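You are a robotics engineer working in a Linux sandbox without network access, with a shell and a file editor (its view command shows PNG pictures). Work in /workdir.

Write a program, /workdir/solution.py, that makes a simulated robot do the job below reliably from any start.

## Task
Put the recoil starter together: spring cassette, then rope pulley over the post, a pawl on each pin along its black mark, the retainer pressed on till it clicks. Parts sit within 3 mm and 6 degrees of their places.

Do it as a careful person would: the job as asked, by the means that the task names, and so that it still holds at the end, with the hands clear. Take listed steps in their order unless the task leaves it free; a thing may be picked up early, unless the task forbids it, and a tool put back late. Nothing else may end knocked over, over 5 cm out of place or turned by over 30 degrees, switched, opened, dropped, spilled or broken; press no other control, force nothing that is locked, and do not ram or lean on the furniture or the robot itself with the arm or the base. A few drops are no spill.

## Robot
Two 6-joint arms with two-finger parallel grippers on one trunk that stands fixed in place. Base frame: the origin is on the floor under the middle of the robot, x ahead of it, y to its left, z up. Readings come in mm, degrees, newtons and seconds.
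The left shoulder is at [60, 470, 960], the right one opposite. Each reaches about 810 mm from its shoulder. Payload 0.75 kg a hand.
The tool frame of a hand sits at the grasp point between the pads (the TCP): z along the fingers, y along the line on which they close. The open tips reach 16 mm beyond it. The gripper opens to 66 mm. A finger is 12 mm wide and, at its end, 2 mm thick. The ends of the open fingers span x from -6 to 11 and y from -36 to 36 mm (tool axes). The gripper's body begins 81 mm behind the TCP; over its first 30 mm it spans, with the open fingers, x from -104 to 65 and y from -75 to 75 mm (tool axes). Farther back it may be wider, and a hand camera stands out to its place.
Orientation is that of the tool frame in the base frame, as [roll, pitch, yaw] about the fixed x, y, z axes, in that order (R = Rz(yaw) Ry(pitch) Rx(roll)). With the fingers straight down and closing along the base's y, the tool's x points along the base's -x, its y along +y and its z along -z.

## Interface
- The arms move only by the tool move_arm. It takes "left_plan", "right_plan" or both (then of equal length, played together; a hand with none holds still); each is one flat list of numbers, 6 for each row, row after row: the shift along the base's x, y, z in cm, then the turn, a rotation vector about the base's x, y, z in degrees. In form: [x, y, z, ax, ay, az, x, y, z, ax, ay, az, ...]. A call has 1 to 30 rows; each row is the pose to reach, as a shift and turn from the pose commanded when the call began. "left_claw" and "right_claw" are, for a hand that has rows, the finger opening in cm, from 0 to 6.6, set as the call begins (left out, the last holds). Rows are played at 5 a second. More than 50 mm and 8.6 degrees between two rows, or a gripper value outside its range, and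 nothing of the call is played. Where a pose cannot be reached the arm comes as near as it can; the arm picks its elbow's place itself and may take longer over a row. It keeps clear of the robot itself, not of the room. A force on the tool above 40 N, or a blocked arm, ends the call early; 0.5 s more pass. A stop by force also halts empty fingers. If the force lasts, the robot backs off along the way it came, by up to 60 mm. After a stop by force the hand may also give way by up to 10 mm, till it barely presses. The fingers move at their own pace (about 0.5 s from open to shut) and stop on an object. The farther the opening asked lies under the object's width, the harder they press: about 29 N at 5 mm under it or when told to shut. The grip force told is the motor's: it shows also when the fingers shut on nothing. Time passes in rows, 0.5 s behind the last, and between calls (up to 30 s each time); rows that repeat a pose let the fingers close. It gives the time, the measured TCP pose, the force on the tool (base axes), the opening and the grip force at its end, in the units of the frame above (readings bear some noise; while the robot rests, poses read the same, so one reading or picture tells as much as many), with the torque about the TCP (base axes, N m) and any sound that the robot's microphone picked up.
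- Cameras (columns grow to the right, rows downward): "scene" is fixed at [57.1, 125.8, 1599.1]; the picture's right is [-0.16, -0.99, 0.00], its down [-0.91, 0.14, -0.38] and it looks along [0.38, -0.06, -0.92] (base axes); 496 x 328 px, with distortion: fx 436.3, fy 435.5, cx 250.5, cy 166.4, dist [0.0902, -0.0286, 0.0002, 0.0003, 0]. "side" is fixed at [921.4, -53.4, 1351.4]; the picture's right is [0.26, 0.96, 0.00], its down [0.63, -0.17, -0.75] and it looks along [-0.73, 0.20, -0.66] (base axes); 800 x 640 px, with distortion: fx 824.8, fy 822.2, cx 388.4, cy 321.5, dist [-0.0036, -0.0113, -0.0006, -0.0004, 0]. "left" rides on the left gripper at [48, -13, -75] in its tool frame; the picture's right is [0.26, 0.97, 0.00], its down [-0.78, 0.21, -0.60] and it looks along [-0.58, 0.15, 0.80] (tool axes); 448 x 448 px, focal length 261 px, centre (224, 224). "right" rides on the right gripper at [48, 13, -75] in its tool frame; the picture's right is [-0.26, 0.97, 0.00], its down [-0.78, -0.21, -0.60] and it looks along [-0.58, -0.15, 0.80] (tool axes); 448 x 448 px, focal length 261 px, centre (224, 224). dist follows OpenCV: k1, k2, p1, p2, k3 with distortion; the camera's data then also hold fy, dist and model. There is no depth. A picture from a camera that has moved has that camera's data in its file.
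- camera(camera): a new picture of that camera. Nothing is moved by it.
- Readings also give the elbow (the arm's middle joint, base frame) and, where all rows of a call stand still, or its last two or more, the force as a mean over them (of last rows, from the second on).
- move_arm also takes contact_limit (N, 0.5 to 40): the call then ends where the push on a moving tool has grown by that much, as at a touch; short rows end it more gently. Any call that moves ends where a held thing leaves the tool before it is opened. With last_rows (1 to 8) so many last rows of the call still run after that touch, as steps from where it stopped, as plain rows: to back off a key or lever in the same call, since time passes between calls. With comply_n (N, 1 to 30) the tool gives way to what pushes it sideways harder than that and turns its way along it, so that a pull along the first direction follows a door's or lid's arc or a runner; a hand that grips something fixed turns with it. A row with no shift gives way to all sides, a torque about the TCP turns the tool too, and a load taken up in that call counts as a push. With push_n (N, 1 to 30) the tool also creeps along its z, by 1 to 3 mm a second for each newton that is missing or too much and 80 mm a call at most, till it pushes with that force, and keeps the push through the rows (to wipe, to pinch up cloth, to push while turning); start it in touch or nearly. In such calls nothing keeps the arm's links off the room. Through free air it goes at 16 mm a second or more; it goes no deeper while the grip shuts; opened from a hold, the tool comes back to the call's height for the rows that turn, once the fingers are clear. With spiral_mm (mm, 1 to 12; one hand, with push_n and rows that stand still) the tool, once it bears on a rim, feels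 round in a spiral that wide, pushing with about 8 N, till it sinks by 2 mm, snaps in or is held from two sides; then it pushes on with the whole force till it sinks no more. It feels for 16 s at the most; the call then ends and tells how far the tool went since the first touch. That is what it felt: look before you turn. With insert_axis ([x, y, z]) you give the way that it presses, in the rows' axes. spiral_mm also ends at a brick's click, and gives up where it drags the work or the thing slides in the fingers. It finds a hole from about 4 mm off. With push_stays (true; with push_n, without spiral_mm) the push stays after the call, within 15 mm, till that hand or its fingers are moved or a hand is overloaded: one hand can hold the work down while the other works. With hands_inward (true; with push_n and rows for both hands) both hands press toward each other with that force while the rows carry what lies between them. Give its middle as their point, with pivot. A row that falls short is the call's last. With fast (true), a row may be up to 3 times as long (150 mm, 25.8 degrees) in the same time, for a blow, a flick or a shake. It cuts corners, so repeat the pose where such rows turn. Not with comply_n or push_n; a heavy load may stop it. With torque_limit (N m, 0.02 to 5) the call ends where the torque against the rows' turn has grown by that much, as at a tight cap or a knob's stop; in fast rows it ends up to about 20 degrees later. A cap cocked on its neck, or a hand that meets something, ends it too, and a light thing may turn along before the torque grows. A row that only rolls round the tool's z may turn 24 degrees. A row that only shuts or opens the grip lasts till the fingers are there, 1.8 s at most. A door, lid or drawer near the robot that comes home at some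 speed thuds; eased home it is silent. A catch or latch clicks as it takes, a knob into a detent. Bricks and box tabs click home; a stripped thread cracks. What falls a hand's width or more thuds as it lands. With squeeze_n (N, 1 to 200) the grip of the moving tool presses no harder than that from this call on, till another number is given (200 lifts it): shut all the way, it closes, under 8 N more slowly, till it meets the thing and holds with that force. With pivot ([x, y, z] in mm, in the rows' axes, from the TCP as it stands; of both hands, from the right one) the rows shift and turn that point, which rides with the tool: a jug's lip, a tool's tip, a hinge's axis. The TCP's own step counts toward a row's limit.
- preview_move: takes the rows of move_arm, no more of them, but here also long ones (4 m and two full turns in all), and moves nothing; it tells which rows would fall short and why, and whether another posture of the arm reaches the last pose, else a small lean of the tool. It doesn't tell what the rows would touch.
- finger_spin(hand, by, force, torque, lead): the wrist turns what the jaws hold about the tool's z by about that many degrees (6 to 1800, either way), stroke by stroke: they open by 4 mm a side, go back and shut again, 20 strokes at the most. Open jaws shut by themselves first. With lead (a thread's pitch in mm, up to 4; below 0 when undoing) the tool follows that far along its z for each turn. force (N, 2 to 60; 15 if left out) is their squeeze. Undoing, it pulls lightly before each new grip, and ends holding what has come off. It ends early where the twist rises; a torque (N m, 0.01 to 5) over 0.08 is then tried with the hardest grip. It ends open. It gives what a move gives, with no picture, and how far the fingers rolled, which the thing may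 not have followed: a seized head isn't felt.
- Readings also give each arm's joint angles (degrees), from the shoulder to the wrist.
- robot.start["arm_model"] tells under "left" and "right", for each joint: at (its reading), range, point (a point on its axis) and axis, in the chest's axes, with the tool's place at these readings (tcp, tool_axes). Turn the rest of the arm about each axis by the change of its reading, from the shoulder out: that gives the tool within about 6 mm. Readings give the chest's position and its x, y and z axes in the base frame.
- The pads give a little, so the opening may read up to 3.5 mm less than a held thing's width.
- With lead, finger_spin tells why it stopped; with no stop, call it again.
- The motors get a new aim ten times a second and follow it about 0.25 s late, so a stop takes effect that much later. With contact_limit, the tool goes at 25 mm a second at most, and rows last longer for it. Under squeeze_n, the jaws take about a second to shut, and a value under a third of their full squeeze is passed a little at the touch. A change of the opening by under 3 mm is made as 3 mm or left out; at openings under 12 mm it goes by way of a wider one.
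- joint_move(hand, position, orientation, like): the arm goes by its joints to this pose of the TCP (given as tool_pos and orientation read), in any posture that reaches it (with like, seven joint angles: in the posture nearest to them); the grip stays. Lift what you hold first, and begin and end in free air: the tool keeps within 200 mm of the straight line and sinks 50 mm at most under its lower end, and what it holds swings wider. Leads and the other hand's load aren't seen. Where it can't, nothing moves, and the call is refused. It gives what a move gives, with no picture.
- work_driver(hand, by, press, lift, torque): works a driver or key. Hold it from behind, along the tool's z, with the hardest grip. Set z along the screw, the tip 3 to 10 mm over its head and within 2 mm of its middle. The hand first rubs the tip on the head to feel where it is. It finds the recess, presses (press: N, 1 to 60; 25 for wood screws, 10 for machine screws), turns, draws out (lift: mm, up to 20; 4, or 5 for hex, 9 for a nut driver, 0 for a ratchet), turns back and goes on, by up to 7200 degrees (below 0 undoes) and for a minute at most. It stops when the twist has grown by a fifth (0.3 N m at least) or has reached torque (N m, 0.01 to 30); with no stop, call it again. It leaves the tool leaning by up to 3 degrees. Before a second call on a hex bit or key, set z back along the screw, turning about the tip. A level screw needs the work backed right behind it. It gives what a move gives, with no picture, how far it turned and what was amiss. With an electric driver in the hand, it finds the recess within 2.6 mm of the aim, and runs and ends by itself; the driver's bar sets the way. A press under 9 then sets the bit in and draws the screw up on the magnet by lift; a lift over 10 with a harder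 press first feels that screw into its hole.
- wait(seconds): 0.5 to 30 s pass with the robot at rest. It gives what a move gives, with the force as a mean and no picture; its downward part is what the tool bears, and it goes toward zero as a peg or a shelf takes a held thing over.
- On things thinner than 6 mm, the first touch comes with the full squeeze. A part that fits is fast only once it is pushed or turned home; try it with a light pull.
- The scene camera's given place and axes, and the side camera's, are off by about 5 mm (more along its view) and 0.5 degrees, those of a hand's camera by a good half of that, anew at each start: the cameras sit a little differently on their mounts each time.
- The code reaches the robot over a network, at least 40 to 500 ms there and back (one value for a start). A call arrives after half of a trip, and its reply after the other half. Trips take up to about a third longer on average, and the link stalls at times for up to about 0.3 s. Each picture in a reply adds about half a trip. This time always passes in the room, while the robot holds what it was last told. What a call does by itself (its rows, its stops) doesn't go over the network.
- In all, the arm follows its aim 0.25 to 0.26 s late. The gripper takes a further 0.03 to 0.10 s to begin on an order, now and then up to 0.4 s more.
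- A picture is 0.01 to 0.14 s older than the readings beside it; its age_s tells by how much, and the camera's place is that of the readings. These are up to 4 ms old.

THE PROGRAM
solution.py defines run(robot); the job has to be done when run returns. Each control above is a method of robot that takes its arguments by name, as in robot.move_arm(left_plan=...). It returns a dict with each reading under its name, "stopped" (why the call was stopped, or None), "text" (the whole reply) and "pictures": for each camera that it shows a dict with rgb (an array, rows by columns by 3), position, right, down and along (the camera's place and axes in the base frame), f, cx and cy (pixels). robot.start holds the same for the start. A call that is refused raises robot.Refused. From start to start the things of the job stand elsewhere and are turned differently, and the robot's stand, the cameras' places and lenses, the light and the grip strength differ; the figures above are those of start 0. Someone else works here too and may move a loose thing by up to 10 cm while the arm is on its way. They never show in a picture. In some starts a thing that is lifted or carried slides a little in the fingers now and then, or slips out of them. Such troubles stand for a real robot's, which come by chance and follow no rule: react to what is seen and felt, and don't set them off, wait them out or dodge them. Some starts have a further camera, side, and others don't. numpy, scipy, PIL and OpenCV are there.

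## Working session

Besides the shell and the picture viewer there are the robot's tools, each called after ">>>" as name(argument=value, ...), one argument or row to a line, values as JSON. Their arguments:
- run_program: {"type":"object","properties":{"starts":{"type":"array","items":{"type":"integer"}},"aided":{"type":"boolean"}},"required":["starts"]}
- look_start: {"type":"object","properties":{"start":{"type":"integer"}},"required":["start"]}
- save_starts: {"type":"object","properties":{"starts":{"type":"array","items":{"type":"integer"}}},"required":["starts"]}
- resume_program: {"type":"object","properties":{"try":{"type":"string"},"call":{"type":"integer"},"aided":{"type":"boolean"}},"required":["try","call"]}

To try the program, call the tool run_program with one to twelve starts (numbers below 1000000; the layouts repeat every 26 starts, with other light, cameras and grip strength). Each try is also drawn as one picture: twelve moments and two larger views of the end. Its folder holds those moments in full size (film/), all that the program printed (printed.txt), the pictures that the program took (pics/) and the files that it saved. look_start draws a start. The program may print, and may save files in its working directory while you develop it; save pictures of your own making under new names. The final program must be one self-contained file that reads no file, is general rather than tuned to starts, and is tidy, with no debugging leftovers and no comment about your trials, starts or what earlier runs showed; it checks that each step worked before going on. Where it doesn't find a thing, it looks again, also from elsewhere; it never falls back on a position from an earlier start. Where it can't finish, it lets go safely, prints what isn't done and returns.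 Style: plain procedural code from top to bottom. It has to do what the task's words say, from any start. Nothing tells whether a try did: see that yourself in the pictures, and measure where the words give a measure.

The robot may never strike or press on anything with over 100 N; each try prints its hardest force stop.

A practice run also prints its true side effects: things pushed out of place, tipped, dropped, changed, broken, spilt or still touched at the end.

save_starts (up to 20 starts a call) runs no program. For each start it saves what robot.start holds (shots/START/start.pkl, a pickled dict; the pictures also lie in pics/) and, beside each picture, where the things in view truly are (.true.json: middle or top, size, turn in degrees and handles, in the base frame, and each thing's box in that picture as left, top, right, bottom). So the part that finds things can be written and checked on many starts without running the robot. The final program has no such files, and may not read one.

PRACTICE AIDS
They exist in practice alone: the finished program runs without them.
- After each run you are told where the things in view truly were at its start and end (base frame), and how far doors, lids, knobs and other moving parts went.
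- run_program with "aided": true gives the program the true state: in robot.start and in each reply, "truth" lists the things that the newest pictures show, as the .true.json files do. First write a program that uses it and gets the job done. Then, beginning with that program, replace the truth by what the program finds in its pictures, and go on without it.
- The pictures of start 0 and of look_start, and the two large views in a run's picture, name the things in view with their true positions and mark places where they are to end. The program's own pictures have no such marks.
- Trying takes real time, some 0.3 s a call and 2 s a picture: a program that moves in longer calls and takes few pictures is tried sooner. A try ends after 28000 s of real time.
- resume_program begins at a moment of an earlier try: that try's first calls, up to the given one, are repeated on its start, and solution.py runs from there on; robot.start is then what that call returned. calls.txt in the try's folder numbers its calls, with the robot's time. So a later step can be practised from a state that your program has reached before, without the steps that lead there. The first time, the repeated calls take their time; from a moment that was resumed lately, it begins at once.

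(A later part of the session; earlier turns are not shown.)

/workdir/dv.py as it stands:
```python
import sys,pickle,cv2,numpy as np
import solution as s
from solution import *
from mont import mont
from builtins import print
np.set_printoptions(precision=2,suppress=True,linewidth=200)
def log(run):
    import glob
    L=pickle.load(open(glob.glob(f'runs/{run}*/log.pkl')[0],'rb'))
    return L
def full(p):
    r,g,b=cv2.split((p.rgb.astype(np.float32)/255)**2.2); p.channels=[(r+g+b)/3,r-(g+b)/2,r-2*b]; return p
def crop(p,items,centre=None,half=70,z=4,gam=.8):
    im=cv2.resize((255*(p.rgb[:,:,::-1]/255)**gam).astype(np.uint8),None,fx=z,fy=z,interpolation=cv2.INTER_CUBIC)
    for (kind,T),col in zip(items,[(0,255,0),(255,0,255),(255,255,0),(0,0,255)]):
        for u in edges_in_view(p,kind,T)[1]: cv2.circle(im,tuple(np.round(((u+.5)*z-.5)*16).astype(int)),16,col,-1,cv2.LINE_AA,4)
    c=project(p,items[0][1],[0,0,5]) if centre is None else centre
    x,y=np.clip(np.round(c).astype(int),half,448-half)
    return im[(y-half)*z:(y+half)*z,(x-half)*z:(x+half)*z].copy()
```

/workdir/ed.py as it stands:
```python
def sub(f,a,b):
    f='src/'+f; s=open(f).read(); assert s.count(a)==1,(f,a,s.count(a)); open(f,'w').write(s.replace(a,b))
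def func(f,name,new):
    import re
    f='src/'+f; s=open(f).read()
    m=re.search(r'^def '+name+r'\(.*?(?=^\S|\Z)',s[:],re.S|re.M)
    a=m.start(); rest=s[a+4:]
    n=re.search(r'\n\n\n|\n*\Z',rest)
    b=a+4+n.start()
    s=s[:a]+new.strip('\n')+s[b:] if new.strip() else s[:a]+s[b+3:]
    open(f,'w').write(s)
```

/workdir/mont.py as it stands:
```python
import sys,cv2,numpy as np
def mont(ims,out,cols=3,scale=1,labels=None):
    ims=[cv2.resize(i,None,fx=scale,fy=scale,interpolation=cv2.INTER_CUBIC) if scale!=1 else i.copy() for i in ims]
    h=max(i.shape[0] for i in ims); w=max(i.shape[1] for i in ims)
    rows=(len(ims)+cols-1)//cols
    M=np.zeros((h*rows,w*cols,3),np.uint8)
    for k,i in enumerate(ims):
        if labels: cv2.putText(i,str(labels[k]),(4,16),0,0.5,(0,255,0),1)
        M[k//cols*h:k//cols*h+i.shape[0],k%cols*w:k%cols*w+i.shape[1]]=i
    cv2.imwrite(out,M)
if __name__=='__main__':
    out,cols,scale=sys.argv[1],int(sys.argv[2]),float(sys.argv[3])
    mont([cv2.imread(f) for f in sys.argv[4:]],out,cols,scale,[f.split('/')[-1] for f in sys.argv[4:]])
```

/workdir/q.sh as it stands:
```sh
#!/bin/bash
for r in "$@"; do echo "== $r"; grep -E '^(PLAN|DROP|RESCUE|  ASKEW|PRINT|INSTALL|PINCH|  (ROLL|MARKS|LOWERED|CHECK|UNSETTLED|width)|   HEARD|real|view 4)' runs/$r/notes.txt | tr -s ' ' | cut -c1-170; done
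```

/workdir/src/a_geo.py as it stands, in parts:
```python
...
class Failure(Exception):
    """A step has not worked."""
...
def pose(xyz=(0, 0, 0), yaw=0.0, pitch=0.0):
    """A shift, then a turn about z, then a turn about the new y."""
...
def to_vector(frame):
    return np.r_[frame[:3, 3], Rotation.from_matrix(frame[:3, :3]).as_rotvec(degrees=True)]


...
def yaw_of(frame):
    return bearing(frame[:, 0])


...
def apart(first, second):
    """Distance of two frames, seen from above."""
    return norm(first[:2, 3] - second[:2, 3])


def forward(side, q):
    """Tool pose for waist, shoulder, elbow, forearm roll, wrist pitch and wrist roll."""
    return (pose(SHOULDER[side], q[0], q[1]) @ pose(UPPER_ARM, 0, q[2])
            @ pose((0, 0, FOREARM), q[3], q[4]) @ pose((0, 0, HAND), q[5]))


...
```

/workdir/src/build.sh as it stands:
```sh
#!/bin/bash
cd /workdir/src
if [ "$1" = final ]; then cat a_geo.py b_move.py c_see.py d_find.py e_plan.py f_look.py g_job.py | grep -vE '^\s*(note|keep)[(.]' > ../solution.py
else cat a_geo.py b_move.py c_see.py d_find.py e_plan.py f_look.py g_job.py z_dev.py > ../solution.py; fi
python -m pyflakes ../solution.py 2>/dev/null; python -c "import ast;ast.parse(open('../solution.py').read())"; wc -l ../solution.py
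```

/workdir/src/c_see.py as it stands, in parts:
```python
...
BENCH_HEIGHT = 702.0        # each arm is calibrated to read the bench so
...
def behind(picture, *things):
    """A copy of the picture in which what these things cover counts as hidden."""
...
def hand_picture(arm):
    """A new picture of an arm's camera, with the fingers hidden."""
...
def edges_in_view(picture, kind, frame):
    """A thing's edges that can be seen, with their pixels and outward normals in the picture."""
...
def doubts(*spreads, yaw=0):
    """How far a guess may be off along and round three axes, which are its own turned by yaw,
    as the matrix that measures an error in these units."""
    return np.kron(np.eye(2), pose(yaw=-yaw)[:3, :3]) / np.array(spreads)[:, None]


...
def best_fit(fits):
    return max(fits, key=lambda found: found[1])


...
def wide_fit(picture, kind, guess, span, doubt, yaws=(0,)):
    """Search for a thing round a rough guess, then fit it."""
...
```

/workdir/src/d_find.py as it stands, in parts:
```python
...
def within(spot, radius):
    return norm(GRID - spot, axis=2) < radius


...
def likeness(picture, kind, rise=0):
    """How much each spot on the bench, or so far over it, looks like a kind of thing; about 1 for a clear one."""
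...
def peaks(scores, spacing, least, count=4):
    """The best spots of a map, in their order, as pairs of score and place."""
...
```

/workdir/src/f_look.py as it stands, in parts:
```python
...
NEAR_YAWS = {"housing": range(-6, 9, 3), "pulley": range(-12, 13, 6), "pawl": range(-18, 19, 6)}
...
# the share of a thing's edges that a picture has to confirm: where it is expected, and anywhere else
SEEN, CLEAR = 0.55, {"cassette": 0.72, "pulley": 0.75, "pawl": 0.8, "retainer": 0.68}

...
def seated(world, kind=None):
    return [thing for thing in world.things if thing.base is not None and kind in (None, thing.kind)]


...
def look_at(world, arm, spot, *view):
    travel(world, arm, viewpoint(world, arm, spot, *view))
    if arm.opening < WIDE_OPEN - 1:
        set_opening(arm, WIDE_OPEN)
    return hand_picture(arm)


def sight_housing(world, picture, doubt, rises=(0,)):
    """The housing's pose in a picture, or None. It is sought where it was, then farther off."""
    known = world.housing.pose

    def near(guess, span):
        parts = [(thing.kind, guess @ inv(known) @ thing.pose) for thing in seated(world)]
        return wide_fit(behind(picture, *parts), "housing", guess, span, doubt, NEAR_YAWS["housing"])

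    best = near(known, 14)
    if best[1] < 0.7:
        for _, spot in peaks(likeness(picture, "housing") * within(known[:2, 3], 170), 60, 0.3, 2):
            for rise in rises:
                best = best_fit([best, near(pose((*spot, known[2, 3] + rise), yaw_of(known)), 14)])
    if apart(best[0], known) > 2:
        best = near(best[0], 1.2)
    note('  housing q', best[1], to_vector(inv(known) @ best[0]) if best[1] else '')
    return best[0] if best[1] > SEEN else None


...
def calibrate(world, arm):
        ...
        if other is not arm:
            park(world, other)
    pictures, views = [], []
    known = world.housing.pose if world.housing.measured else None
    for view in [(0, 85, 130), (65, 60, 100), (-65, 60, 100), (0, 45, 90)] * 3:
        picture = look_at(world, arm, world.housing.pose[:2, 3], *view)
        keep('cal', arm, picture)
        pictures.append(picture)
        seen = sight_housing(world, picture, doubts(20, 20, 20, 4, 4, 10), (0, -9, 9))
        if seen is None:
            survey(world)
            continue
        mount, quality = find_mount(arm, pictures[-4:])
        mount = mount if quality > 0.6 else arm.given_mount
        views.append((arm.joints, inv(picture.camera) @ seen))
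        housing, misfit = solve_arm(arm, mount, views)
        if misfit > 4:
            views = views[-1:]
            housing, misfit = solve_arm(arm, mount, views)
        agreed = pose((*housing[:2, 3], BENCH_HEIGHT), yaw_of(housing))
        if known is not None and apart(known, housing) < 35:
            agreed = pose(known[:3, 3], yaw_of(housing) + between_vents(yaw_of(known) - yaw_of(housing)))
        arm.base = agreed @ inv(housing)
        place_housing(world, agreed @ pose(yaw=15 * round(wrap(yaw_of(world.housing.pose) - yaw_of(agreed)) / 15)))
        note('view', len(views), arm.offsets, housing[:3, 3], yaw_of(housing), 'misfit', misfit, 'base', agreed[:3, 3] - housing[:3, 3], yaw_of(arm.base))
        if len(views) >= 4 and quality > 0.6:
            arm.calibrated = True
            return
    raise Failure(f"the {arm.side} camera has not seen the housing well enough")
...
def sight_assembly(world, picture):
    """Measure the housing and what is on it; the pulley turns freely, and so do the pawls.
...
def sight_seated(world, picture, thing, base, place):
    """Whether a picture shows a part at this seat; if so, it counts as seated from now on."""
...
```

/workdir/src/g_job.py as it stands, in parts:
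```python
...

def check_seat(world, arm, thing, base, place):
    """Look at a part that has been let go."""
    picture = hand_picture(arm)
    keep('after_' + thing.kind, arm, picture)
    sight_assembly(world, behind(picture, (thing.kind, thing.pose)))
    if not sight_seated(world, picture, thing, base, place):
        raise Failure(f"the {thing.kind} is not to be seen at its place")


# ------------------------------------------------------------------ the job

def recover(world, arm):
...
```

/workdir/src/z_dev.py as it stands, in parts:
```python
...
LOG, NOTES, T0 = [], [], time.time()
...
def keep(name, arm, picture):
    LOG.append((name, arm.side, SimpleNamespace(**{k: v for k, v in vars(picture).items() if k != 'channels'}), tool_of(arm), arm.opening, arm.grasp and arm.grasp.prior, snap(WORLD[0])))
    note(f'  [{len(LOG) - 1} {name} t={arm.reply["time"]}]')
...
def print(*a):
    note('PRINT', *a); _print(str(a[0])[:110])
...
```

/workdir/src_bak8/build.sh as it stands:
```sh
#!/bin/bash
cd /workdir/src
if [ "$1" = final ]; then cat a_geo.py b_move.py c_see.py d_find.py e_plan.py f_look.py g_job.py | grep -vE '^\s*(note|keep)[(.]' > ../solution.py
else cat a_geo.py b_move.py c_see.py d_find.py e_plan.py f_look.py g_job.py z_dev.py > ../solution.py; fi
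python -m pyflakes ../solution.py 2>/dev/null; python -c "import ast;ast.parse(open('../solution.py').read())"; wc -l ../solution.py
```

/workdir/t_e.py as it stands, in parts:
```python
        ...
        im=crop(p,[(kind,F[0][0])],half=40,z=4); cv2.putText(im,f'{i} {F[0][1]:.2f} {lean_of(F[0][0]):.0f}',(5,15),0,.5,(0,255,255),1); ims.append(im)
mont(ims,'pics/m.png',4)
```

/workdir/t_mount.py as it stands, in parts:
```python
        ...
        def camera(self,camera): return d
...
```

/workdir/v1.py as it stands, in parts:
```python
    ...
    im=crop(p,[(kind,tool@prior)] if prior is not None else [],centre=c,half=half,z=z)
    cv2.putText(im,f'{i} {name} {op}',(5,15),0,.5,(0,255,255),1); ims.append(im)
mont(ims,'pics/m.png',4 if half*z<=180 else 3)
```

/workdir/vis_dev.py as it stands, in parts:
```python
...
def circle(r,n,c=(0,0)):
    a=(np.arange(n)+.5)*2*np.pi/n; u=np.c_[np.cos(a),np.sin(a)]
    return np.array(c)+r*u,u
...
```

```bash
cd /workdir; ./q.sh 059_start203 059_start192 059_start196 059_start202 | cut -c1-150; grep -E '^(mount|view|  housing q|PRINT)' runs/059_start203/notes.txt | sed -n 28,75p | tr -s ' ' | cut -c1-150
```

```text
== 059_start203
INSTALL cassette call 0
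view 4 [ 0. -0.02 0.07 4.33 -1.15 -0.01] [505.74 148.33 701.8 ] -42.65 misfit 0.73 base [0. 0. 0.2] 0.0
PLAN cassette 0.36 left tilt 0 w 54.4 seat [0. 0.] [-47.54 40.28 99.83 -4.33 40.99 -2.53]
 width 54.0
 LOWERED cassette 3.33
 LOWERED cassette 0.49
 CHECK cassette 0.86 [-0.57 0.12 0.52 0.02 0.06 -0. ]
INSTALL pulley call 89
PLAN pulley 3.24 left tilt 20 w 52.0 seat [0. 0.] [-48.85 61.47 53.59 -8.72 46.36 11.7 ]
 width 53.1
 LOWERED pulley 0.32
 CHECK pulley 0.8 [-0.38 0.24 0.63 -0.28 0.05 -0. ]
INSTALL pawl call 131
PLAN pawl 8.28 left tilt -20 w 25.7 relay [380. 180.] [ -35.61 65.38 48.95 -15.25 48.93 -149.69]
 width 26.0
PLAN pawl 0.61 left tilt -5 w 10.5 seat [17. 0.] [-44.14 42.22 95.64 0.7 46.83 42.42]
 width 10.8
 LOWERED pawl 0.75
 ROLL -2.32 height 0.93
 ROLL -0.08 height -0.15
 CHECK pawl 0.76 [-0.61 -0.43 -0.41 -0.11 0.53 0.01]
INSTALL pawl call 200
PLAN pawl 9.52 left tilt 30 w 25.7 relay [400. 140.] [-41.02 66.46 49.4 -1.72 35.3 -4.7 ]
 width 26.0
 HEARD 217 387.5 ['stopped in row 23 (left hand): the held thing left the tool; the commanded pose is now the measured one']
PRINT Trouble: the left arm was stopped: stopped in row 23 (left hand): the held thing left the tool; the commanded pose is now the measured one.
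INSTALL pawl call 219
 CHECK pawl 0.29 [-2. 4.31 0.38 -0.04 0.15 85.22]
 CHECK pawl 0.36 [ 3.42 1.92 0.45 0.1 0.1 95.31]
 CHECK pawl 0.34 [-3.44 3.07 -0.03 0.29 0.09 91.27]
 ASKEW 0.98 [425.01 -44.77 708.56] lean 89.94 r 207.33
RESCUE 10.44 right tilt -70 open 40 26.0 risk 5.51 z [ 0.32 0.11 -0.94] y [-0.28 0.96 0.01] gap 1.63
PRINT Trouble: the right camera has not seen the housing well enough.
INSTALL pawl call 310
 ASKEW 0.71 [424.93 -46.01 708.26] lean 90.05 r 208.5
 ASKEW 0.96 [425.44 -45.25 708.44] lean 90.03 r 207.6
RESCUE 11.0 right tilt -70 open 34 26.0 risk 6.05 z [ 0.33 0.11 -0.94] y [-0.28 0.96 0.01] gap 1.51
PRINT Trouble: the right camera has not seen the housing well enough.
INSTALL pawl call 396
 ASKEW 0.7 [416.67 -48.17 708.88] lean 87.74 r 213.81
 ASKEW 0.96 [425.48 -45.41 708.33] lean 90.06 r 207.73
RESCUE 12.71 right tilt -70 open 40 26.0 risk 5.51 z [ 0.33 0.11 -0.94] y [-0.28 0.96 0.01] gap 1.39
view 4 [ 0. 0.16 0.28 -0.48 0.98 0.71] [492.19 132.29 697.16] -43.43 misfit 1.55 base [13.79 13.8 4.82] 1.0
 ASKEW 0.98 [423.11 -44.85 708.26] lean 90.1 r 208.15
RESCUE 10.87 right tilt -70 open 40 26.0 risk 5.51 z [ 0.33 0.11 -0.94] y [-0.28 0.96 0.01] gap 1.29
 width 25.8
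 HEARD 437 1134.5 ['heard: thud', 'stopped in row 8 (right hand): the held thing left the tool; the commanded pose is now the measured one']
PRINT Trouble: the right arm was stopped: stopped in row 8 (right hand): the held thing left the tool; the commanded pose is now the measured one.
INSTALL pawl call 439
PLAN pawl 5.48 left tilt 15 w 10.5 seat [-17. 0.] [-45.39 62.42 53.48 -5.6 50.24 4.42]
 width 10.8
 LOWERED pawl 0.66
 ROLL 0.65 height -0.01
 CHECK pawl 0.94 [ 1.63 -0.58 -0.94 -0.31 -0.14 -7.86]
INSTALL retainer call 479
PLAN retainer 0.36 left tilt 0 w 20.5 seat [0. 0.] [-26.5 35.47 109.17 -4.33 36.46 3.52]
 MARKS 2 [-8.29 -3.26]
PINCH 0.16 left 16.71 yaw 180.0 [-36.64 58.31 52.8 0.28 67.38 -59.35]
 MARKS 2 [ 1.97 -2.83]
PINCH 0.91 left 13.1 yaw -0.0 [-38.03 48.12 73.32 0.81 57.16 -61.31]
 MARKS 2 [ 1.66 -2.12]
 width 20.9
 LOWERED retainer 1.79
 HEARD 558 1357.2 ['heard: snap']
 CHECK retainer 0.78 [-0.27 0.03 1.03 -0. -0.25 0. ]
PRINT The starter is assembled.
real 1106.86 cpu 97.87
== 059_start192
INSTALL cassette call 0
view 4 [ 0. -0.07 0.3 -4.18 1.29 -1.31] [294.86 -78.68 703.75] -142.4 misfit 1.67 base [ 0. 0. -1.75] -0.0
view 4 [-0. 0.27 0.36 2.32 0.63 -1.46] [293.51 -67.06 702.18] -142.53 misfit 1.35 base [ 1.36 -11.63 -0.18] 0.13
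PLAN cassette 1.33 left tilt 10 w 54.4 seat [0. 0.] [-44.95 49.42 79.95 -2.38 39.37 1.69]
 width 52.6
 HEARD 42 121.1 ['stopped in row 9 (left hand): the held thing left the tool; the commanded pose is now the measured one']
PRINT Trouble: the left arm was stopped: stopped in row 9 (left hand): the held thing left the tool; the commanded pose is now the measured one.
INSTALL cassette call 45
PLAN cassette 1.78 left tilt 10 w 54.4 seat [0. 0.] [-45.11 49.7 79.47 -2.33 39.58 1.5 ]
 width 52.2
 LOWERED cassette 0.54
 CHECK cassette 0.85 [ 0.62 0.38 0.48 0.01 -0.1 0. ]
INSTALL pulley call 92
PLAN pulley 1.6 left tilt 10 w 52.0 seat [0. 0.] [-53.2 33.59 110.92 -12.27 25.57 36.1 ]
 width 51.3
 LOWERED pulley 0.89
 CHECK pulley 0.84 [-0.46 0.05 0.73 -0.37 0.04 -0.03]
INSTALL pawl call 136
PLAN pawl 4.74 left tilt 5 w 10.5 seat [17. 0.] [-48.96 66.92 42.16 -4.3 65.01 23.32]
PRINT Trouble: the pawl is not where it was.
INSTALL pawl call 145
PLAN pawl 3.4 right tilt 5 w 10.5 seat [-17. 0.] [ 41.6 62.28 52.17 9.2 61.89 -64.51]
 width 10.7
 LOWERED pawl 1.84
 ROLL -1.33 height 1.47
 CHECK pawl 0.86 [ 0.04 -0.95 -0.5 -1.11 0. -1.02]
INSTALL pawl call 182
PLAN pawl 5.93 left tilt -25 w 10.5 relay [380. 120.] [-41.48 51.85 78.81 24.5 29.27 128.12]
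PRINT Trouble: the pawl is not where it was.
INSTALL pawl call 196
PLAN pawl 6.17 left tilt -20 w 10.5 relay [360. 100.] [-40.49 53. 74.39 15.37 35.43 137.02]
 width 10.8
PLAN pawl 2.31 left tilt 5 w 10.5 seat [17. 0.] [-50.14 42.57 93.73 -2.43 37.45 2.29]
 width 10.8
 LOWERED pawl 0.89
 ROLL 1.14 height 0.89
 CHECK pawl 0.99 [ 0.29 -0.69 -0.53 -0.41 -0.51 -0.36]
INSTALL retainer call 262
PLAN retainer 0.36 right tilt 0 w 20.5 seat [0. 0.] [35.48 44.79 88.25 4.18 45.44 6.79]
 MARKS 2 [-1.03 -2.4 ]
PINCH 0.36 right 12.82 yaw 180.0 [56.3 43.72 81.89 4.73 57.85 6.45]
 MARKS 2 [-0.14 -2.16]
 width 20.2
 LOWERED retainer 1.46
 HEARD 316 646.2 ['heard: snap']
 CHECK retainer 0.76 [ 0.83 0.16 -1.15 0.8 -0.1 0. ]
PRINT The starter is assembled.
real 592.89 cpu 19.73
== 059_start196
INSTALL cassette call 0
view 4 [-0. 0.02 -0.05 0.76 0.23 -3.88] [404.94 -56.63 700.58] 32.18 misfit 0.7 base [0. 0. 1.42] -0.0
view 4 [ 0. -0.03 -0.14 1.89 -2.97 -2.2 ] [421.26 -53.08 702.28] 31.95 misfit 0.67 base [-16.33 -3.55 -0.28] 0.23
PLAN cassette 4.04 left tilt 20 w 54.4 seat [0. 0.] [-40.05 43.42 95.94 -6.85 23.92 11.71]
 width 52.5
 LOWERED cassette 0.26
 CHECK cassette 0.85 [ 0.1 -0.38 0.35 0.01 0.05 0.01]
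INSTALL pulley call 76
PLAN pulley 4.21 left tilt -20 w 52.0 seat [0. 0.] [-56.16 43.47 92.83 12.45 63.4 32.32]
PRINT Trouble: the pulley is not where it was.
INSTALL pulley call 82
PLAN pulley 5.21 left tilt -20 w 52.0 seat [0. 0.] [-47.8 40.67 99.15 21.13 54.74 49.95]
 width 53.1
 HEARD 98 171.4 ['stopped in row 6 (left hand): the held thing left the tool; the commanded pose is now the measured one']
PRINT Trouble: the left arm was stopped: stopped in row 6 (left hand): the held thing left the tool; the commanded pose is now the measured one.
INSTALL pulley call 100
PLAN pulley 5.32 left tilt -20 w 52.0 seat [0. 0.] [-44.46 44.68 90.16 11.38 65.26 30.71]
 width 53.1
 LOWERED pulley 1.8
 CHECK pulley 0.94 [-0.63 0.06 0.73 0.02 -0.28 -0.05]
INSTALL pawl call 145
PLAN pawl 2.88 right tilt 25 w 10.5 relay [ 500. -120.] [41.09 65.94 49.17 -6.98 40.16 17.32]
 width 10.7
PLAN pawl 0.81 right tilt 0 w 10.5 seat [17. 0.] [38.75 62.45 52.46 -0.76 64.89 -6.87]
 width 10.7
 LOWERED pawl 1.38
 ROLL -3.81 height 1.65
 ROLL -0.14 height -0.73
 CHECK pawl 0.96 [-0.44 -0.36 -1.21 -0.36 0.22 -2.4 ]
INSTALL pawl call 218
PLAN pawl 6.34 left tilt 15 w 10.5 relay [420. 60.] [-45.56 67.4 43.27 10.96 62.96 -51.41]
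 width 10.7
PLAN pawl 5.3 right tilt 20 w 10.5 seat [-17. 0.] [56.52 65.5 48.58 -4.05 45.9 12.7 ]
 width 10.7
 LOWERED pawl 1.11
 ROLL 0.33 height 0.79
 CHECK pawl 0.9 [ 0.05 -1.03 -0.63 -1.25 0.14 -1.26]
INSTALL retainer call 290
PLAN retainer 0.34 right tilt 0 w 20.5 seat [0. 0.] [34.72 48.36 81.41 -0.76 50.03 -6.4 ]
 MARKS 2 [-4.23 -1.62]
PINCH 0.37 right 14.03 yaw -0.0 [50.8 45.11 79.84 0.68 49.98 -9.75]
 MARKS 2 [ 5.78 -0.73]
PINCH -0.01 right 15.06 yaw -0.0 [50.82 45.2 79.71 0.6 50. -9.01]
 MARKS 2 [ 1.91 -0.67]
 width 20.3
 LOWERED retainer 1.64
 HEARD 362 578.3 ['heard: snap']
 CHECK retainer 0.55 [ 0.81 0.44 -1.29 -0.1 -0.52 0. ]
PRINT Trouble: the retainer is not to be seen at its place.
PRINT The starter is assembled.
real 572.49 cpu 23.31
== 059_start202
INSTALL cassette call 0
view 4 [-0. -0.07 0.27 0.41 -0.51 2.19] [449.37 19.92 698.63] 21.0 misfit 0.6 base [0. 0. 3.37] 0.0
PLAN cassette 2.55 left tilt -10 w 54.4 seat [0. 0.] [-38.41 33.5 117.39 13.01 36.42 38.04]
 width 54.8
 LOWERED cassette 0.25
 CHECK cassette 0.94 [ 0.49 0.69 0.55 -0.31 -0.15 0.01]
INSTALL pulley call 67
PLAN pulley 2.17 left tilt -10 w 52.0 seat [0. 0.] [-56.07 40.62 96.9 0.64 52.75 1.88]
 width 51.2
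 UNSETTLED [-1.18 0.41 -0.64 0.16 0.18 0.02]
 LOWERED pulley 1.05
 CHECK pulley 0.92 [ 0.8 -0.32 0.76 -0.39 -0.13 1.58]
INSTALL pawl call 119
PLAN pawl 4.27 left tilt -15 w 10.5 seat [-17. 0.] [-60.51 50.77 79.37 -20.25 48.09 -93.42]
 width 10.9
 LOWERED pawl 0.72
 ROLL -0.98 height 0.38
 CHECK pawl 0.92 [-0.23 -0.62 -0.22 -0.45 0.13 -2.34]
INSTALL pawl call 157
PLAN pawl 2.2 left tilt 5 w 10.5 seat [17. 0.] [-34.47 39.11 103.08 -8.44 38.86 99.56]
 width 10.9
 LOWERED pawl 1.71
 ROLL 3.55 height 1.72
 ROLL 0.09 height 1.57
 CHECK pawl 0.95 [ 0.59 -0.67 -0.79 -0.63 -0.21 -2.65]
INSTALL retainer call 198
view 4 [ 0. 0.11 0.03 2.13 0.71 -0.69] [437.7 27.98 698.85] 21.68 misfit 0.75 base [ 8.18 -2. 2.17] 0.1
PLAN retainer 3.47 right tilt 15 w 20.5 seat [0. 0.] [ 44.27 40.48 100. -1.74 23.67 -0.26]
 MARKS 2 [-4.31 -2.18]
PINCH 2.36 left 14.09 yaw -0.0 [-46.89 56.8 56.63 -1.53 61.98 9.71]
 MARKS 2 [-3.37 -2.49]
PINCH 0.73 left 13.46 yaw -0.0 [-46.78 57.2 55.61 -1.55 62.61 9.93]
 MARKS 2 [ 4.92 -1.49]
PINCH 0.43 left 14.37 yaw -0.0 [-46.04 53.83 62.91 -3.8 54. 15.51]
 MARKS 2 [-4.21 -1.72]
PINCH 0.6 left 13.9 yaw -0.0 [-46.05 53.77 63. -3.74 53.94 15.2 ]
 MARKS 2 [-1.16 -1.43]
 width 20.5
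 LOWERED retainer 1.53
 HEARD 359 637.9 ['heard: snap']
 CHECK retainer 0.66 [ 0.45 0.52 -0.77 0.45 0.7 -0. ]
PRINT The starter is assembled.
real 636.95 cpu 23.15
 housing q 0.85 [ 0.23 -0.04 0.34 -0.08 -0.23 -0.2 ]
 housing q 0.85 [-0.28 -0.14 -0.42 0.04 0.07 0.24]
 housing q 0.57 [ -2.25 20.25 -20.87 8.5 1.87 -5.89]
mount 0.99 [ 1.01 0.12 -3.95 -0.33 0.2 0.12]
view 1 [ 0. 0.15 0.15 -0.05 8.44 -0.02] [485.1 114.07 645.91] -48.23 misfit 0.25 base [ 0. 0. 56.09] 0.0
 housing q 0.55 [-32.7 6.77 13.37 -1.45 0.25 1.48]
 housing q 0.46 [15.21 19.85 9.13 -1. -1.94 13.42]
 housing q 0.52 [-0.43 14.82 10.65 -2.28 -0.96 0.34]
 housing q 0.53 [-0.26 8.6 10.37 -2.28 1.23 1.04]
 housing q 0.58 [-32.66 8.06 15.24 -3.15 2.69 0.66]
mount 1.0 [ 1.02 0.14 -3.95 -0.33 0.25 0.12]
view 1 [ 0. 0.1 0.1 -2.89 5.48 -0.04] [491.04 144.48 662.35] -47.25 misfit 0.14 base [14.95 1.61 39.63] 4.82
 housing q 0.47 [21.76 3.4 7.89 1.58 -3.61 -5.1 ]
 housing q 0.43 [33.3 4.1 10.11 1.31 0.96 0.65]
 housing q 0.5 [34.49 -2.68 10.08 2.32 -3.23 1.59]
 housing q 0.44 [ 7.53 -10.7 5.93 1.87 0.08 8.54]
 housing q 0.51 [36.85 3.66 10.88 1.64 -2.17 0.83]
 housing q 0.45 [33.26 1.67 11.65 1.87 -0.57 1.18]
PRINT Trouble: the right camera has not seen the housing well enough.
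 housing q 0.42 [20.15 4.81 4.36 3. -6.51 -4.52]
 housing q 0.42 [ 6.8 -7.96 5.72 0.5 2.18 -10.04]
 housing q 0.5 [37.44 6.23 8.21 2.39 -2.73 0.33]
 housing q 0.49 [32.98 -2.31 13.59 1.35 -3.03 1.79]
 housing q 0.42 [32.23 -6.5 16.48 -0.11 1.75 2.72]
 housing q 0.45 [ 5.46 -4.36 0.95 2.95 -0.18 -3.39]
 housing q 0.44 [38.46 6.62 6.97 2.55 -3.59 0.43]
 housing q 0.48 [33.1 1.83 11.45 1.64 -0.66 1. ]
 housing q 0.44 [35.11 1.21 8.4 2.03 0.19 1.1 ]
 housing q 0.59 [ 9.17 -13.41 8.95 0.05 -2.13 3.08]
mount 1.0 [ 1. 0.15 -3.94 -0.29 0.23 0.15]
view 1 [ 0. 0.1 0.1 -0.95 5.14 1.08] [485.22 136.21 675.96] -45.83 misfit 0.12 base [20.76 9.88 26.03] 3.4
 housing q 0.54 [ 24.26 -15.16 17.86 -4.24 -1.3 11.89]
 housing q 0.47 [23.55 13.15 -7.92 2.08 0.72 -1.31]
PRINT Trouble: the right camera has not seen the housing well enough.
 housing q 0.51 [24.02 8.41 -9.66 2.33 2.42 13.31]
 housing q 0.88 [ 4.68 -19.19 14.75 -3.47 0.63 3.57]
mount 1.0 [ 1.01 0.14 -3.95 -0.33 0.22 0.13]
view 1 [-0. 0.04 0.04 -0.97 1.89 0.16] [489.5 130.28 699.36] -42.25 misfit 0.05 base [16.48 15.81 2.62] -0.18
 housing q 0.73 [ 4.15 3.07 2.16 -0.04 -1.41 -1.05]
mount 1.0 [ 1.01 0.14 -3.95 -0.33 0.22 0.13]
view 2 [ 0. 0.17 0.3 -0.61 0.91 1.19] [493.02 132.08 697.18] -43.78 misfit 1.39 base [12.96 14.01 4.8 ] 1.35
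 housing q 0.86 [ 0.87 0.14 0.06 0.09 -0.01 0.13]
mount 1.0 [ 1.02 0.14 -3.96 -0.33 0.22 0.12]
view 3 [ 0. 0.16 0.28 -0.53 0.97 0.88] [492.52 132.22 697.34] -43.47 misfit 1.47 base [13.46 13.87 4.65] 1.04
 housing q 0.89 [ 0.62 0.08 -0.1 0.09 0.02 -0.42]
mount 1.0 [ 1.02 0.13 -3.95 -0.33 0.23 0.12]
view 4 [ 0. 0.16 0.28 -0.48 0.98 0.71] [492.19 132.29 697.16] -43.43 misfit 1.55 base [13.79 13.8 4.82] 1.0
PRINT Trouble: the right arm was stopped: stopped in row 8 (right hand): the held thing left the tool; the commanded pose is now the measured one.
```

View /workdir/runs/059_start203/film.png

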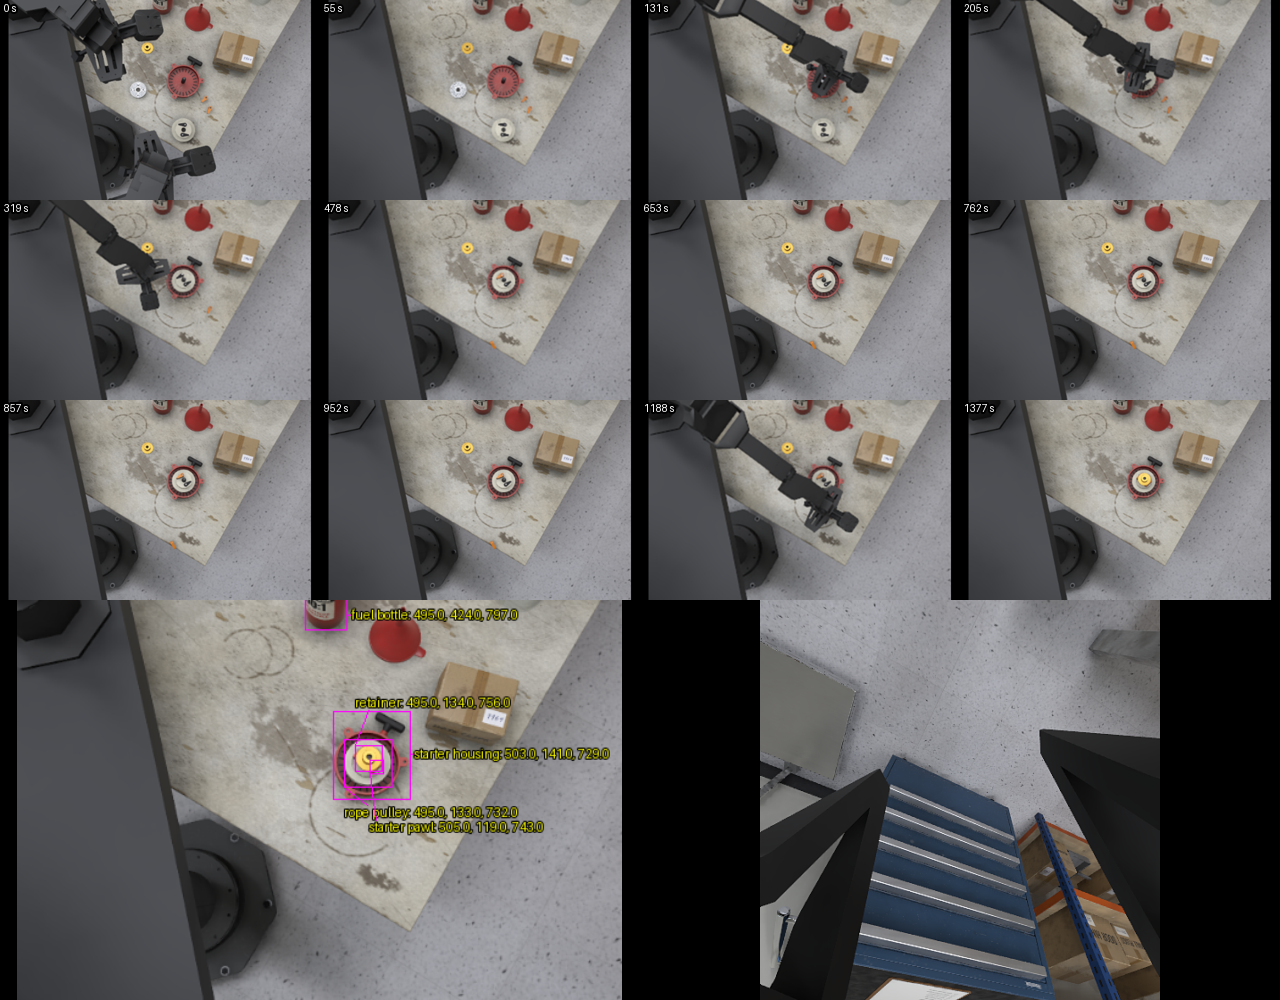

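```bash
cd /workdir && grep -A1 -E '^  \[.* cal ' runs/059_start203/notes.txt | grep -v '^--' | paste - - | tr -s ' ' | cut -c1-100 | sed -n 1,40p; cat > _e.py <<'E'
import re,glob,numpy as np
q=[];z=[]
for f in sorted(glob.glob('runs/0[45]*_start*/notes.txt')):
    L=open(f).read().split('\n')
    for i,l in enumerate(L):
        if re.match(r'  \[\d+ cal ',l):
            m=re.match(r'  housing q (\S+)',L[i+1]); v=re.match(r'view (\d+) \[(.*?)\] \[(.*?)\]',L[i+3])
            if v: q.append((float(m[1]),int(v[1]),float(v[3].split()[2]),np.abs(list(map(float,v[2].split()))).max(),f[5:17]))
print(len(q),np.percentile([r[0] for r in q],[0,1,2,5,50]),np.percentile([r[2] for r in q],[0,1,5,50,95,99,100]))
for r in sorted(q)[:14]: print(r)
E
python _e.py
```

```text
 [0 cal t=25.6]	 housing q 0.88 [-5.35 8.93 -6.29 -3.98 0.8 4.13]
 [1 cal t=31.8]	 housing q 0.94 [-0.45 -1.19 0.28 -0.18 -0.33 0. ]
 [2 cal t=41.4]	 housing q 0.9 [-0.37 -0.35 -0.16 0.25 0.37 0.06]
 [3 cal t=47.1]	 housing q 0.92 [-0.23 0.23 0.18 0.02 0.05 0.03]
 [45 cal t=465.1]	 housing q 0.57 [ -2.25 20.25 -20.87 8.5 1.87 -5.89]
 [46 cal t=470.1]	 housing q 0.55 [-32.7 6.77 13.37 -1.45 0.25 1.48]
 [47 cal t=493.9]	 housing q 0.46 [15.21 19.85 9.13 -1. -1.94 13.42]
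 [48 cal t=518.6]	 housing q 0.52 [-0.43 14.82 10.65 -2.28 -0.96 0.34]
 [49 cal t=542.4]	 housing q 0.53 [-0.26 8.6 10.37 -2.28 1.23 1.04]
 [50 cal t=565.6]	 housing q 0.58 [-32.66 8.06 15.24 -3.15 2.69 0.66]
 [51 cal t=570.6]	 housing q 0.47 [21.76 3.4 7.89 1.58 -3.61 -5.1 ]
 [52 cal t=594.7]	 housing q 0.43 [33.3 4.1 10.11 1.31 0.96 0.65]
 [53 cal t=618.4]	 housing q 0.5 [34.49 -2.68 10.08 2.32 -3.23 1.59]
 [54 cal t=641.8]	 housing q 0.44 [ 7.53 -10.7 5.93 1.87 0.08 8.54]
 [55 cal t=665.3]	 housing q 0.51 [36.85 3.66 10.88 1.64 -2.17 0.83]
 [56 cal t=689.4]	 housing q 0.45 [33.26 1.67 11.65 1.87 -0.57 1.18]
 [59 cal t=750.1]	 housing q 0.42 [20.15 4.81 4.36 3. -6.51 -4.52]
 [60 cal t=773.6]	 housing q 0.42 [ 6.8 -7.96 5.72 0.5 2.18 -10.04]
 [61 cal t=797.1]	 housing q 0.5 [37.44 6.23 8.21 2.39 -2.73 0.33]
 [62 cal t=821.0]	 housing q 0.49 [32.98 -2.31 13.59 1.35 -3.03 1.79]
 [63 cal t=845.0]	 housing q 0.42 [32.23 -6.5 16.48 -0.11 1.75 2.72]
 [64 cal t=868.7]	 housing q 0.45 [ 5.46 -4.36 0.95 2.95 -0.18 -3.39]
 [65 cal t=892.3]	 housing q 0.44 [38.46 6.62 6.97 2.55 -3.59 0.43]
 [66 cal t=916.3]	 housing q 0.48 [33.1 1.83 11.45 1.64 -0.66 1. ]
 [67 cal t=940.2]	 housing q 0.44 [35.11 1.21 8.4 2.03 0.19 1.1 ]
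 [68 cal t=963.8]	 housing q 0.59 [ 9.17 -13.41 8.95 0.05 -2.13 3.08]
 [69 cal t=970.4]	 housing q 0.54 [ 24.26 -15.16 17.86 -4.24 -1.3 11.89]
 [70 cal t=994.6]	 housing q 0.47 [23.55 13.15 -7.92 2.08 0.72 -1.31]
 [73 cal t=1055.6]	 housing q 0.51 [24.02 8.41 -9.66 2.33 2.42 13.31]
 [74 cal t=1079.2]	 housing q 0.88 [ 4.68 -19.19 14.75 -3.47 0.63 3.57]
 [75 cal t=1085.6]	 housing q 0.73 [ 4.15 3.07 2.16 -0.04 -1.41 -1.05]
 [76 cal t=1090.2]	 housing q 0.86 [ 0.87 0.14 0.06 0.09 -0.01 0.13]
 [77 cal t=1092.9]	 housing q 0.89 [ 0.62 0.08 -0.1 0.09 0.02 -0.42]
594 [0.57   0.7579 0.7872 0.83   0.91  ] [645.91   694.3551 696.6625 700.08   702.6715 705.6728 708.63  ]
(0.57, 1, 645.91, np.float64(8.44), '059_start203')
(0.58, 1, 662.35, np.float64(5.48), '059_start203')
(0.59, 1, 675.96, np.float64(5.14), '059_start203')
(0.71, 1, 697.66, np.float64(4.15), '050_start137')
(0.72, 4, 698.36, np.float64(4.32), '050_start137')
(0.73, 2, 697.18, np.float64(1.19), '059_start203')
(0.76, 3, 696.49, np.float64(1.61), '056_start187')
(0.76, 3, 697.9, np.float64(4.33), '050_start137')
(0.76, 3, 703.05, np.float64(2.5), '059_start200')
(0.76, 4, 696.38, np.float64(4.3), '048_start163')
(0.77, 3, 697.78, np.float64(2.19), '048_start158')
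(0.77, 3, 701.12, np.float64(2.41), '054_start174')
(0.79, 2, 697.83, np.float64(4.34), '050_start137')
(0.79, 3, 698.22, np.float64(2.09), '045_start150')
```

```bash
cd /workdir && cat > _t.py <<'E'
from dv import *
L=log('059_start203'); ims=[]
for i in (45,46,47,49,74,75):
    name,side,p,tool,op,prior=L[i][:6]
    w=pickle.loads(L[i][6])
    im=(255*(p.rgb[:,:,::-1]/255)**.8).astype(np.uint8).copy()
    full(p)
    for u in edges_in_view(p,'housing',w.housing.pose)[1]: cv2.circle(im,tuple(np.round(u*16).astype(int)),12,(0,255,0),-1,cv2.LINE_AA,4)
    cv2.putText(im,f'{i} {name} {op}',(5,15),0,.5,(0,255,255),1); ims.append(im)
    print(i,w.housing.pose[:3,3],p.camera[:3,3],norm(p.camera[:3,3]-w.housing.pose[:3,3]))
mont(ims,'pics/m.png',3)
E
python _t.py
```

```text
45 [505.98 146.09 701.99] [359.58 -29.25 928.  ] 321.3399146716224
46 [485.1  114.07 702.  ] [470.85 -87.17 897.79] 281.1266408193669
47 [485.1  114.07 702.  ] [289.05  59.92 890.63] 277.39831556996677
49 [485.1  114.07 702.  ] [362.39 -28.01 906.56] 277.64562936364666
74 [505.98 146.09 701.99] [486.9  -62.95 881.1 ] 275.94032884836844
75 [505.98 146.09 701.99] [303.56  91.63 886.59] 279.3194879684977
```

View /workdir/pics/m.png

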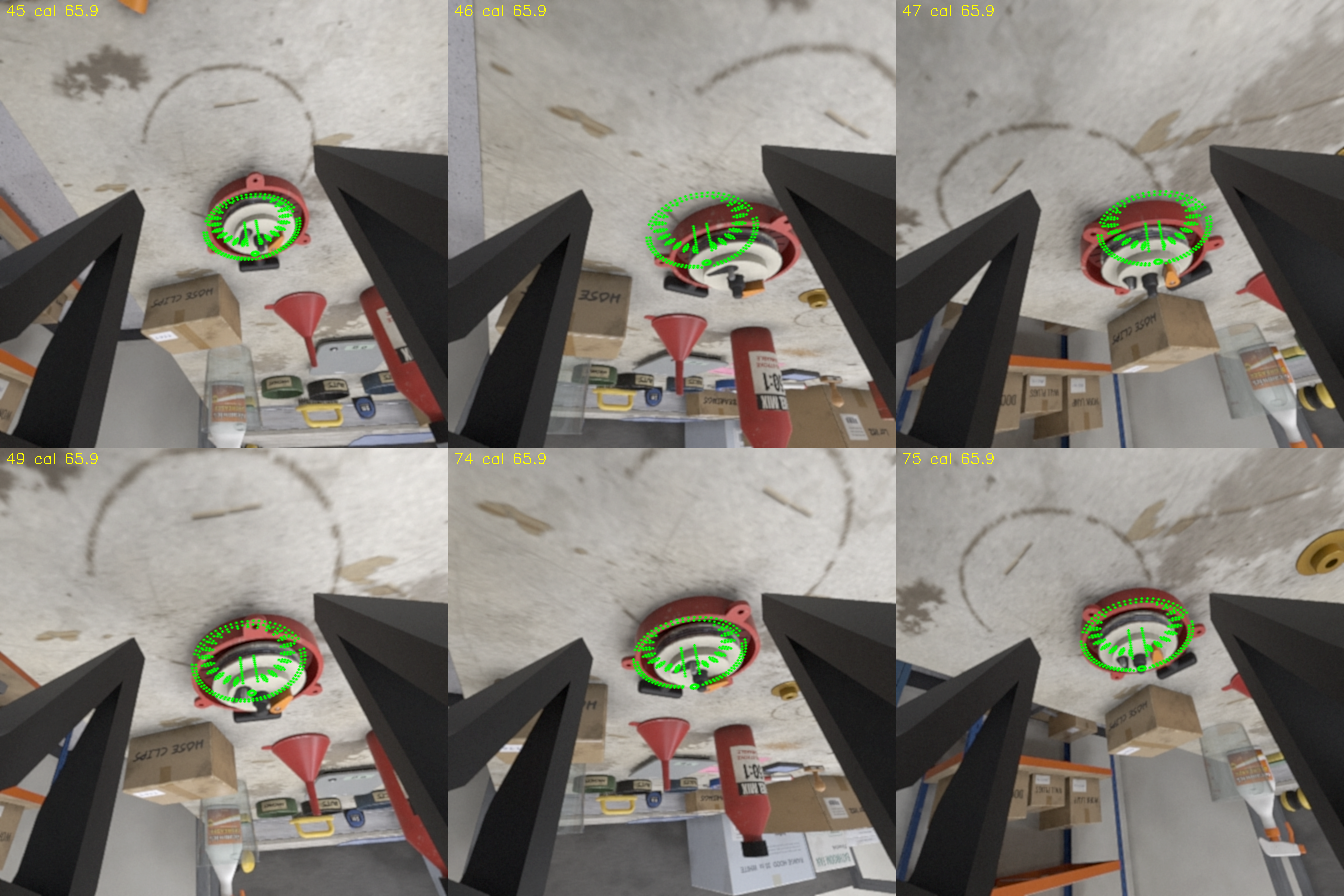

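```bash
cd /workdir && cat > _t.py <<'E'
from dv import *
import time
L=log('059_start203')
w0=pickle.loads(L[45][6])
def sight2(world, picture, doubt, rises=(0,)):
    known = world.housing.pose
    def near(guess, span):
        parts = [(thing.kind, guess @ inv(known) @ thing.pose) for thing in seated(world)]
        return wide_fit(behind(picture, *parts), "housing", guess, span, doubt, NEAR_YAWS["housing"])
    best = near(known, 14); out=[best[1]]
    if best[1] < 0.7:
        spots=[spot for _, spot in peaks(likeness(picture, "housing") * within(known[:2, 3], 170), 60, 0.3, 2)]
        for spot in spots:
            for rise in rises:
                f=near(pose((*spot, known[2, 3] + rise), yaw_of(known)), 14)
                out.append(f[1])
                f=near(pose(f[0][:3,3],yaw_of(known)),5); out.append(f[1]); f=near(f[0],1.2);out.append(f[1])
                best = best_fit([best, f])
    else: spots=[]
    if apart(best[0], known) > 2:
        best = near(best[0], 1.2)
    return best,np.array(out),spots
for i in (45,46,47,48,49,50,51,52,73,74,75):
    name,side,p,tool,op,prior=L[i][:6]; full(p)
    w=pickle.loads(L[i][6]); arm=w.arms[1]
    p.camera=forward('right',arm.joints)@arm.given_mount
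    s.NOTES.clear(); t=time.time()
    a=sight_housing(w0,p,doubts(20,20,20,4,4,10),(0,-9,9)); t=time.time()-t
    b,out,spots=sight2(w0,p,doubts(20,20,20,4,4,10),(0,-9,9))
    print(i,s.NOTES[-1],round(t,1),'|',round(b[1],2),to_vector(inv(w0.housing.pose)@b[0]),out,spots)
E
python _t.py
```

```text
45   housing q 0.57 [ -2.25  20.25 -20.87   8.5    1.87  -5.89] 0.5 | 0.86 [ -7.05 -12.42   7.59   1.81   0.97  -0.5 ] [0.48 0.59 0.85 0.85 0.61 0.53 0.55 0.5  0.85 0.84] [array([502., 154.])]
46   housing q 0.88 [ -2.52 -14.51   7.65   1.69   0.71  -0.75] 0.4 | 0.88 [ -2.5  -14.52   7.66   1.68   0.71  -0.74] [0.34 0.69 0.63 0.7  0.46 0.49 0.5  0.86 0.89 0.88] [array([498., 142.])]
47   housing q 0.75 [ -7.3  -14.54   5.53   1.79   0.26  -1.8 ] 0.4 | 0.75 [ -7.3  -14.49   5.54   1.81   0.25  -0.51] [0.59 0.6  0.59 0.57 0.5  0.51 0.53 0.71 0.74 0.75] [array([494., 142.])]
48   housing q 0.71 [ -4.35 -14.62   7.84   2.02   0.82  -0.59] 0.4 | 0.72 [ -4.32 -14.62   7.8    1.98   0.75  -0.21] [0.43 0.67 0.57 0.55 0.5  0.52 0.47 0.7  0.72 0.69] [array([494., 140.])]
49   housing q 0.56 [-1.1   4.88 -5.2   5.03 -0.72 -3.87] 0.5 | 0.79 [ -4.98 -14.12   7.63   1.76   0.56  -0.9 ] [0.48 0.67 0.54 0.51 0.42 0.44 0.44 0.59 0.78 0.79] [array([498., 144.])]
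50   housing q 0.9 [ -2.6  -14.26   7.9    1.69   0.72  -1.27] 0.4 | 0.9 [ -2.58 -14.26   7.88   1.68   0.69  -1.37] [0.3  0.63 0.63 0.64 0.46 0.37 0.38 0.9  0.9  0.91] [array([496., 142.])]
51   housing q 0.81 [ -5.46 -13.75   7.06   1.62   0.76  -0.78] 0.4 | 0.8 [ -5.47 -13.66   7.02   1.66   0.8   -0.6 ] [0.54 0.52 0.6  0.51 0.63 0.46 0.5  0.76 0.81 0.83] [array([500., 148.])]
52   housing q 0.77 [ -5.11 -13.9    6.65   1.72   0.79  -0.33] 0.5 | 0.76 [ -5.09 -13.8    6.62   1.8    0.8   -0.36] [0.46 0.45 0.51 0.5  0.52 0.45 0.39 0.76 0.77 0.77] [array([498., 146.])]
73   housing q 0.81 [ -5.76 -14.22   6.68   1.7    0.88  -0.58] 0.4 | 0.79 [ -5.77 -14.14   6.66   1.77   0.91  -0.5 ] [0.45 0.5  0.8  0.8  0.52 0.46 0.46 0.6  0.63 0.57] [array([502., 150.])]
74   housing q 0.89 [ -1.88 -14.19   7.74   1.65   0.78  -0.55] 0.4 | 0.88 [ -1.85 -14.25   7.78   1.62   0.78  -0.43] [0.59 0.68 0.89 0.88 0.45 0.41 0.43 0.89 0.88 0.87] [array([496., 144.])]
75   housing q 0.72 [ -9.88 -13.14   4.87   1.36   0.56  -0.34] 0.4 | 0.74 [ -9.9  -13.19   4.91   1.34   0.56  -0.34] [0.56 0.61 0.74 0.74 0.55 0.53 0.57 0.7  0.73 0.73] [array([500., 148.])]
```

```bash
cd /workdir && cat > _e.py <<'E'
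from ed import *
sub('f_look.py','''def sight_housing(world, picture, doubt, rises=(0,)):''','''def sight_housing(world, picture, doubt, rises=(0,), least=SEEN):''')
sub('f_look.py','''                best = best_fit([best, near(pose((*spot, known[2, 3] + rise), yaw_of(known)), 14)])
''','''                rough = near(pose((*spot, known[2, 3] + rise), yaw_of(known)), 14)
                best = best_fit([best, rough, near(pose(rough[0][:3, 3], yaw_of(known)), 5)])
''')
sub('f_look.py','return best[0] if best[1] > SEEN else None','return best[0] if best[1] > least else None')
sub('f_look.py','doubts(20, 20, 20, 4, 4, 10), (0, -9, 9))','doubts(20, 20, 20, 4, 4, 10), (0, -9, 9), CLEAR["housing"])')
sub('f_look.py','''SEEN, CLEAR = 0.55, {"cassette": 0.72,''','''SEEN, CLEAR = 0.55, {"housing": 0.66, "cassette": 0.72,''')
sub('f_look.py','''        agreed = pose((*housing[:2, 3], BENCH_HEIGHT), yaw_of(housing))
''','''        if abs(housing[2, 3] - BENCH_HEIGHT) > 20:
            views, arm.offsets, arm.base = [], np.zeros(6), np.eye(4)
            continue
        agreed = pose((*housing[:2, 3], BENCH_HEIGHT), yaw_of(housing))
''')
func('g_job.py','check_seat','''
def check_seat(world, arm, thing, base, place):
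    """Look at a part that has been let go, if need be from further sides."""
    for turn in (0, 30, -30):
        picture = look_at(world, arm, world.housing.pose[:2, 3], turn, 20, 85) if turn else hand_picture(arm)
        keep('after_' + thing.kind, arm, picture)
        sight_assembly(world, behind(picture, (thing.kind, thing.pose)))
        if sight_seated(world, picture, thing, base, place):
            return
    raise Failure(f"the {thing.kind} is not to be seen at its place")
''')
E
python _e.py && src/build.sh; grep -B9 -A6 "not where it was" runs/059_start192/notes.txt | tr -s ' ' | cut -c1-150
```

```text
1934 ../solution.py
 [27 see_pawl t=264.0]
 sight pawl [444. 12.] 0 1.5 1.0 [448.49 5.51 701.13] 120.82
PLAN pawl 4.74 left tilt 5 w 10.5 seat [17. 0.] [-48.96 66.92 42.16 -4.3 65.01 23.32]
 way 0 36.77 2
 [28 over_pawl t=269.4]
 over 0.79 [ 0.04 -0.36 -0.44 0.22 0.02 0.15] -1.31
 [29 over_pawl t=273.2]
 over 0.24 [ -2.84 3.97 1.29 -0.01 -0.01 -20.85] -0.02

PRINT Trouble: the pawl is not where it was.
INSTALL pawl call 145
 way 0 36.02 2
 [30 see_pawl t=282.8]
 sight pawl [474. -72.] 0 1.44 0.99 [479.08 -79.78 701.17] 116.01
PLAN pawl 3.4 right tilt 5 w 10.5 seat [-17. 0.] [ 41.6 62.28 52.17 9.2 61.89 -64.51]
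 way 0 53.33 2
--
 sight pawl [520. 118.] 0 1.47 1.0 [527.38 112.96 701.16] 138.04
 direct inf relay 5.93 easiest 0.33
PLAN pawl 5.93 left tilt -25 w 10.5 relay [380. 120.] [-41.48 51.85 78.81 24.5 29.27 128.12]
 way 35 -1.4 5
 [40 over_pawl t=390.8]
 over 0.68 [-3.25 -1.05 0.48 0.01 0. -0.05] -0.36
 [41 over_pawl t=394.5]
 over 0.54 [ 0.16 0.58 -0.15 0. -0.01 3.35] -0.5

PRINT Trouble: the pawl is not where it was.
INSTALL pawl call 196
 way 30 -1.17 5
 [42 see_pawl t=419.3]
 sight pawl [520. 120.] 0 1.47 0.94 [526.81 113.84 701.43] 138.42
 direct inf relay 6.17 easiest 0.33
PLAN pawl 6.17 left tilt -20 w 10.5 relay [360. 100.] [-40.49 53. 74.39 15.37 35.43 137.02]
```

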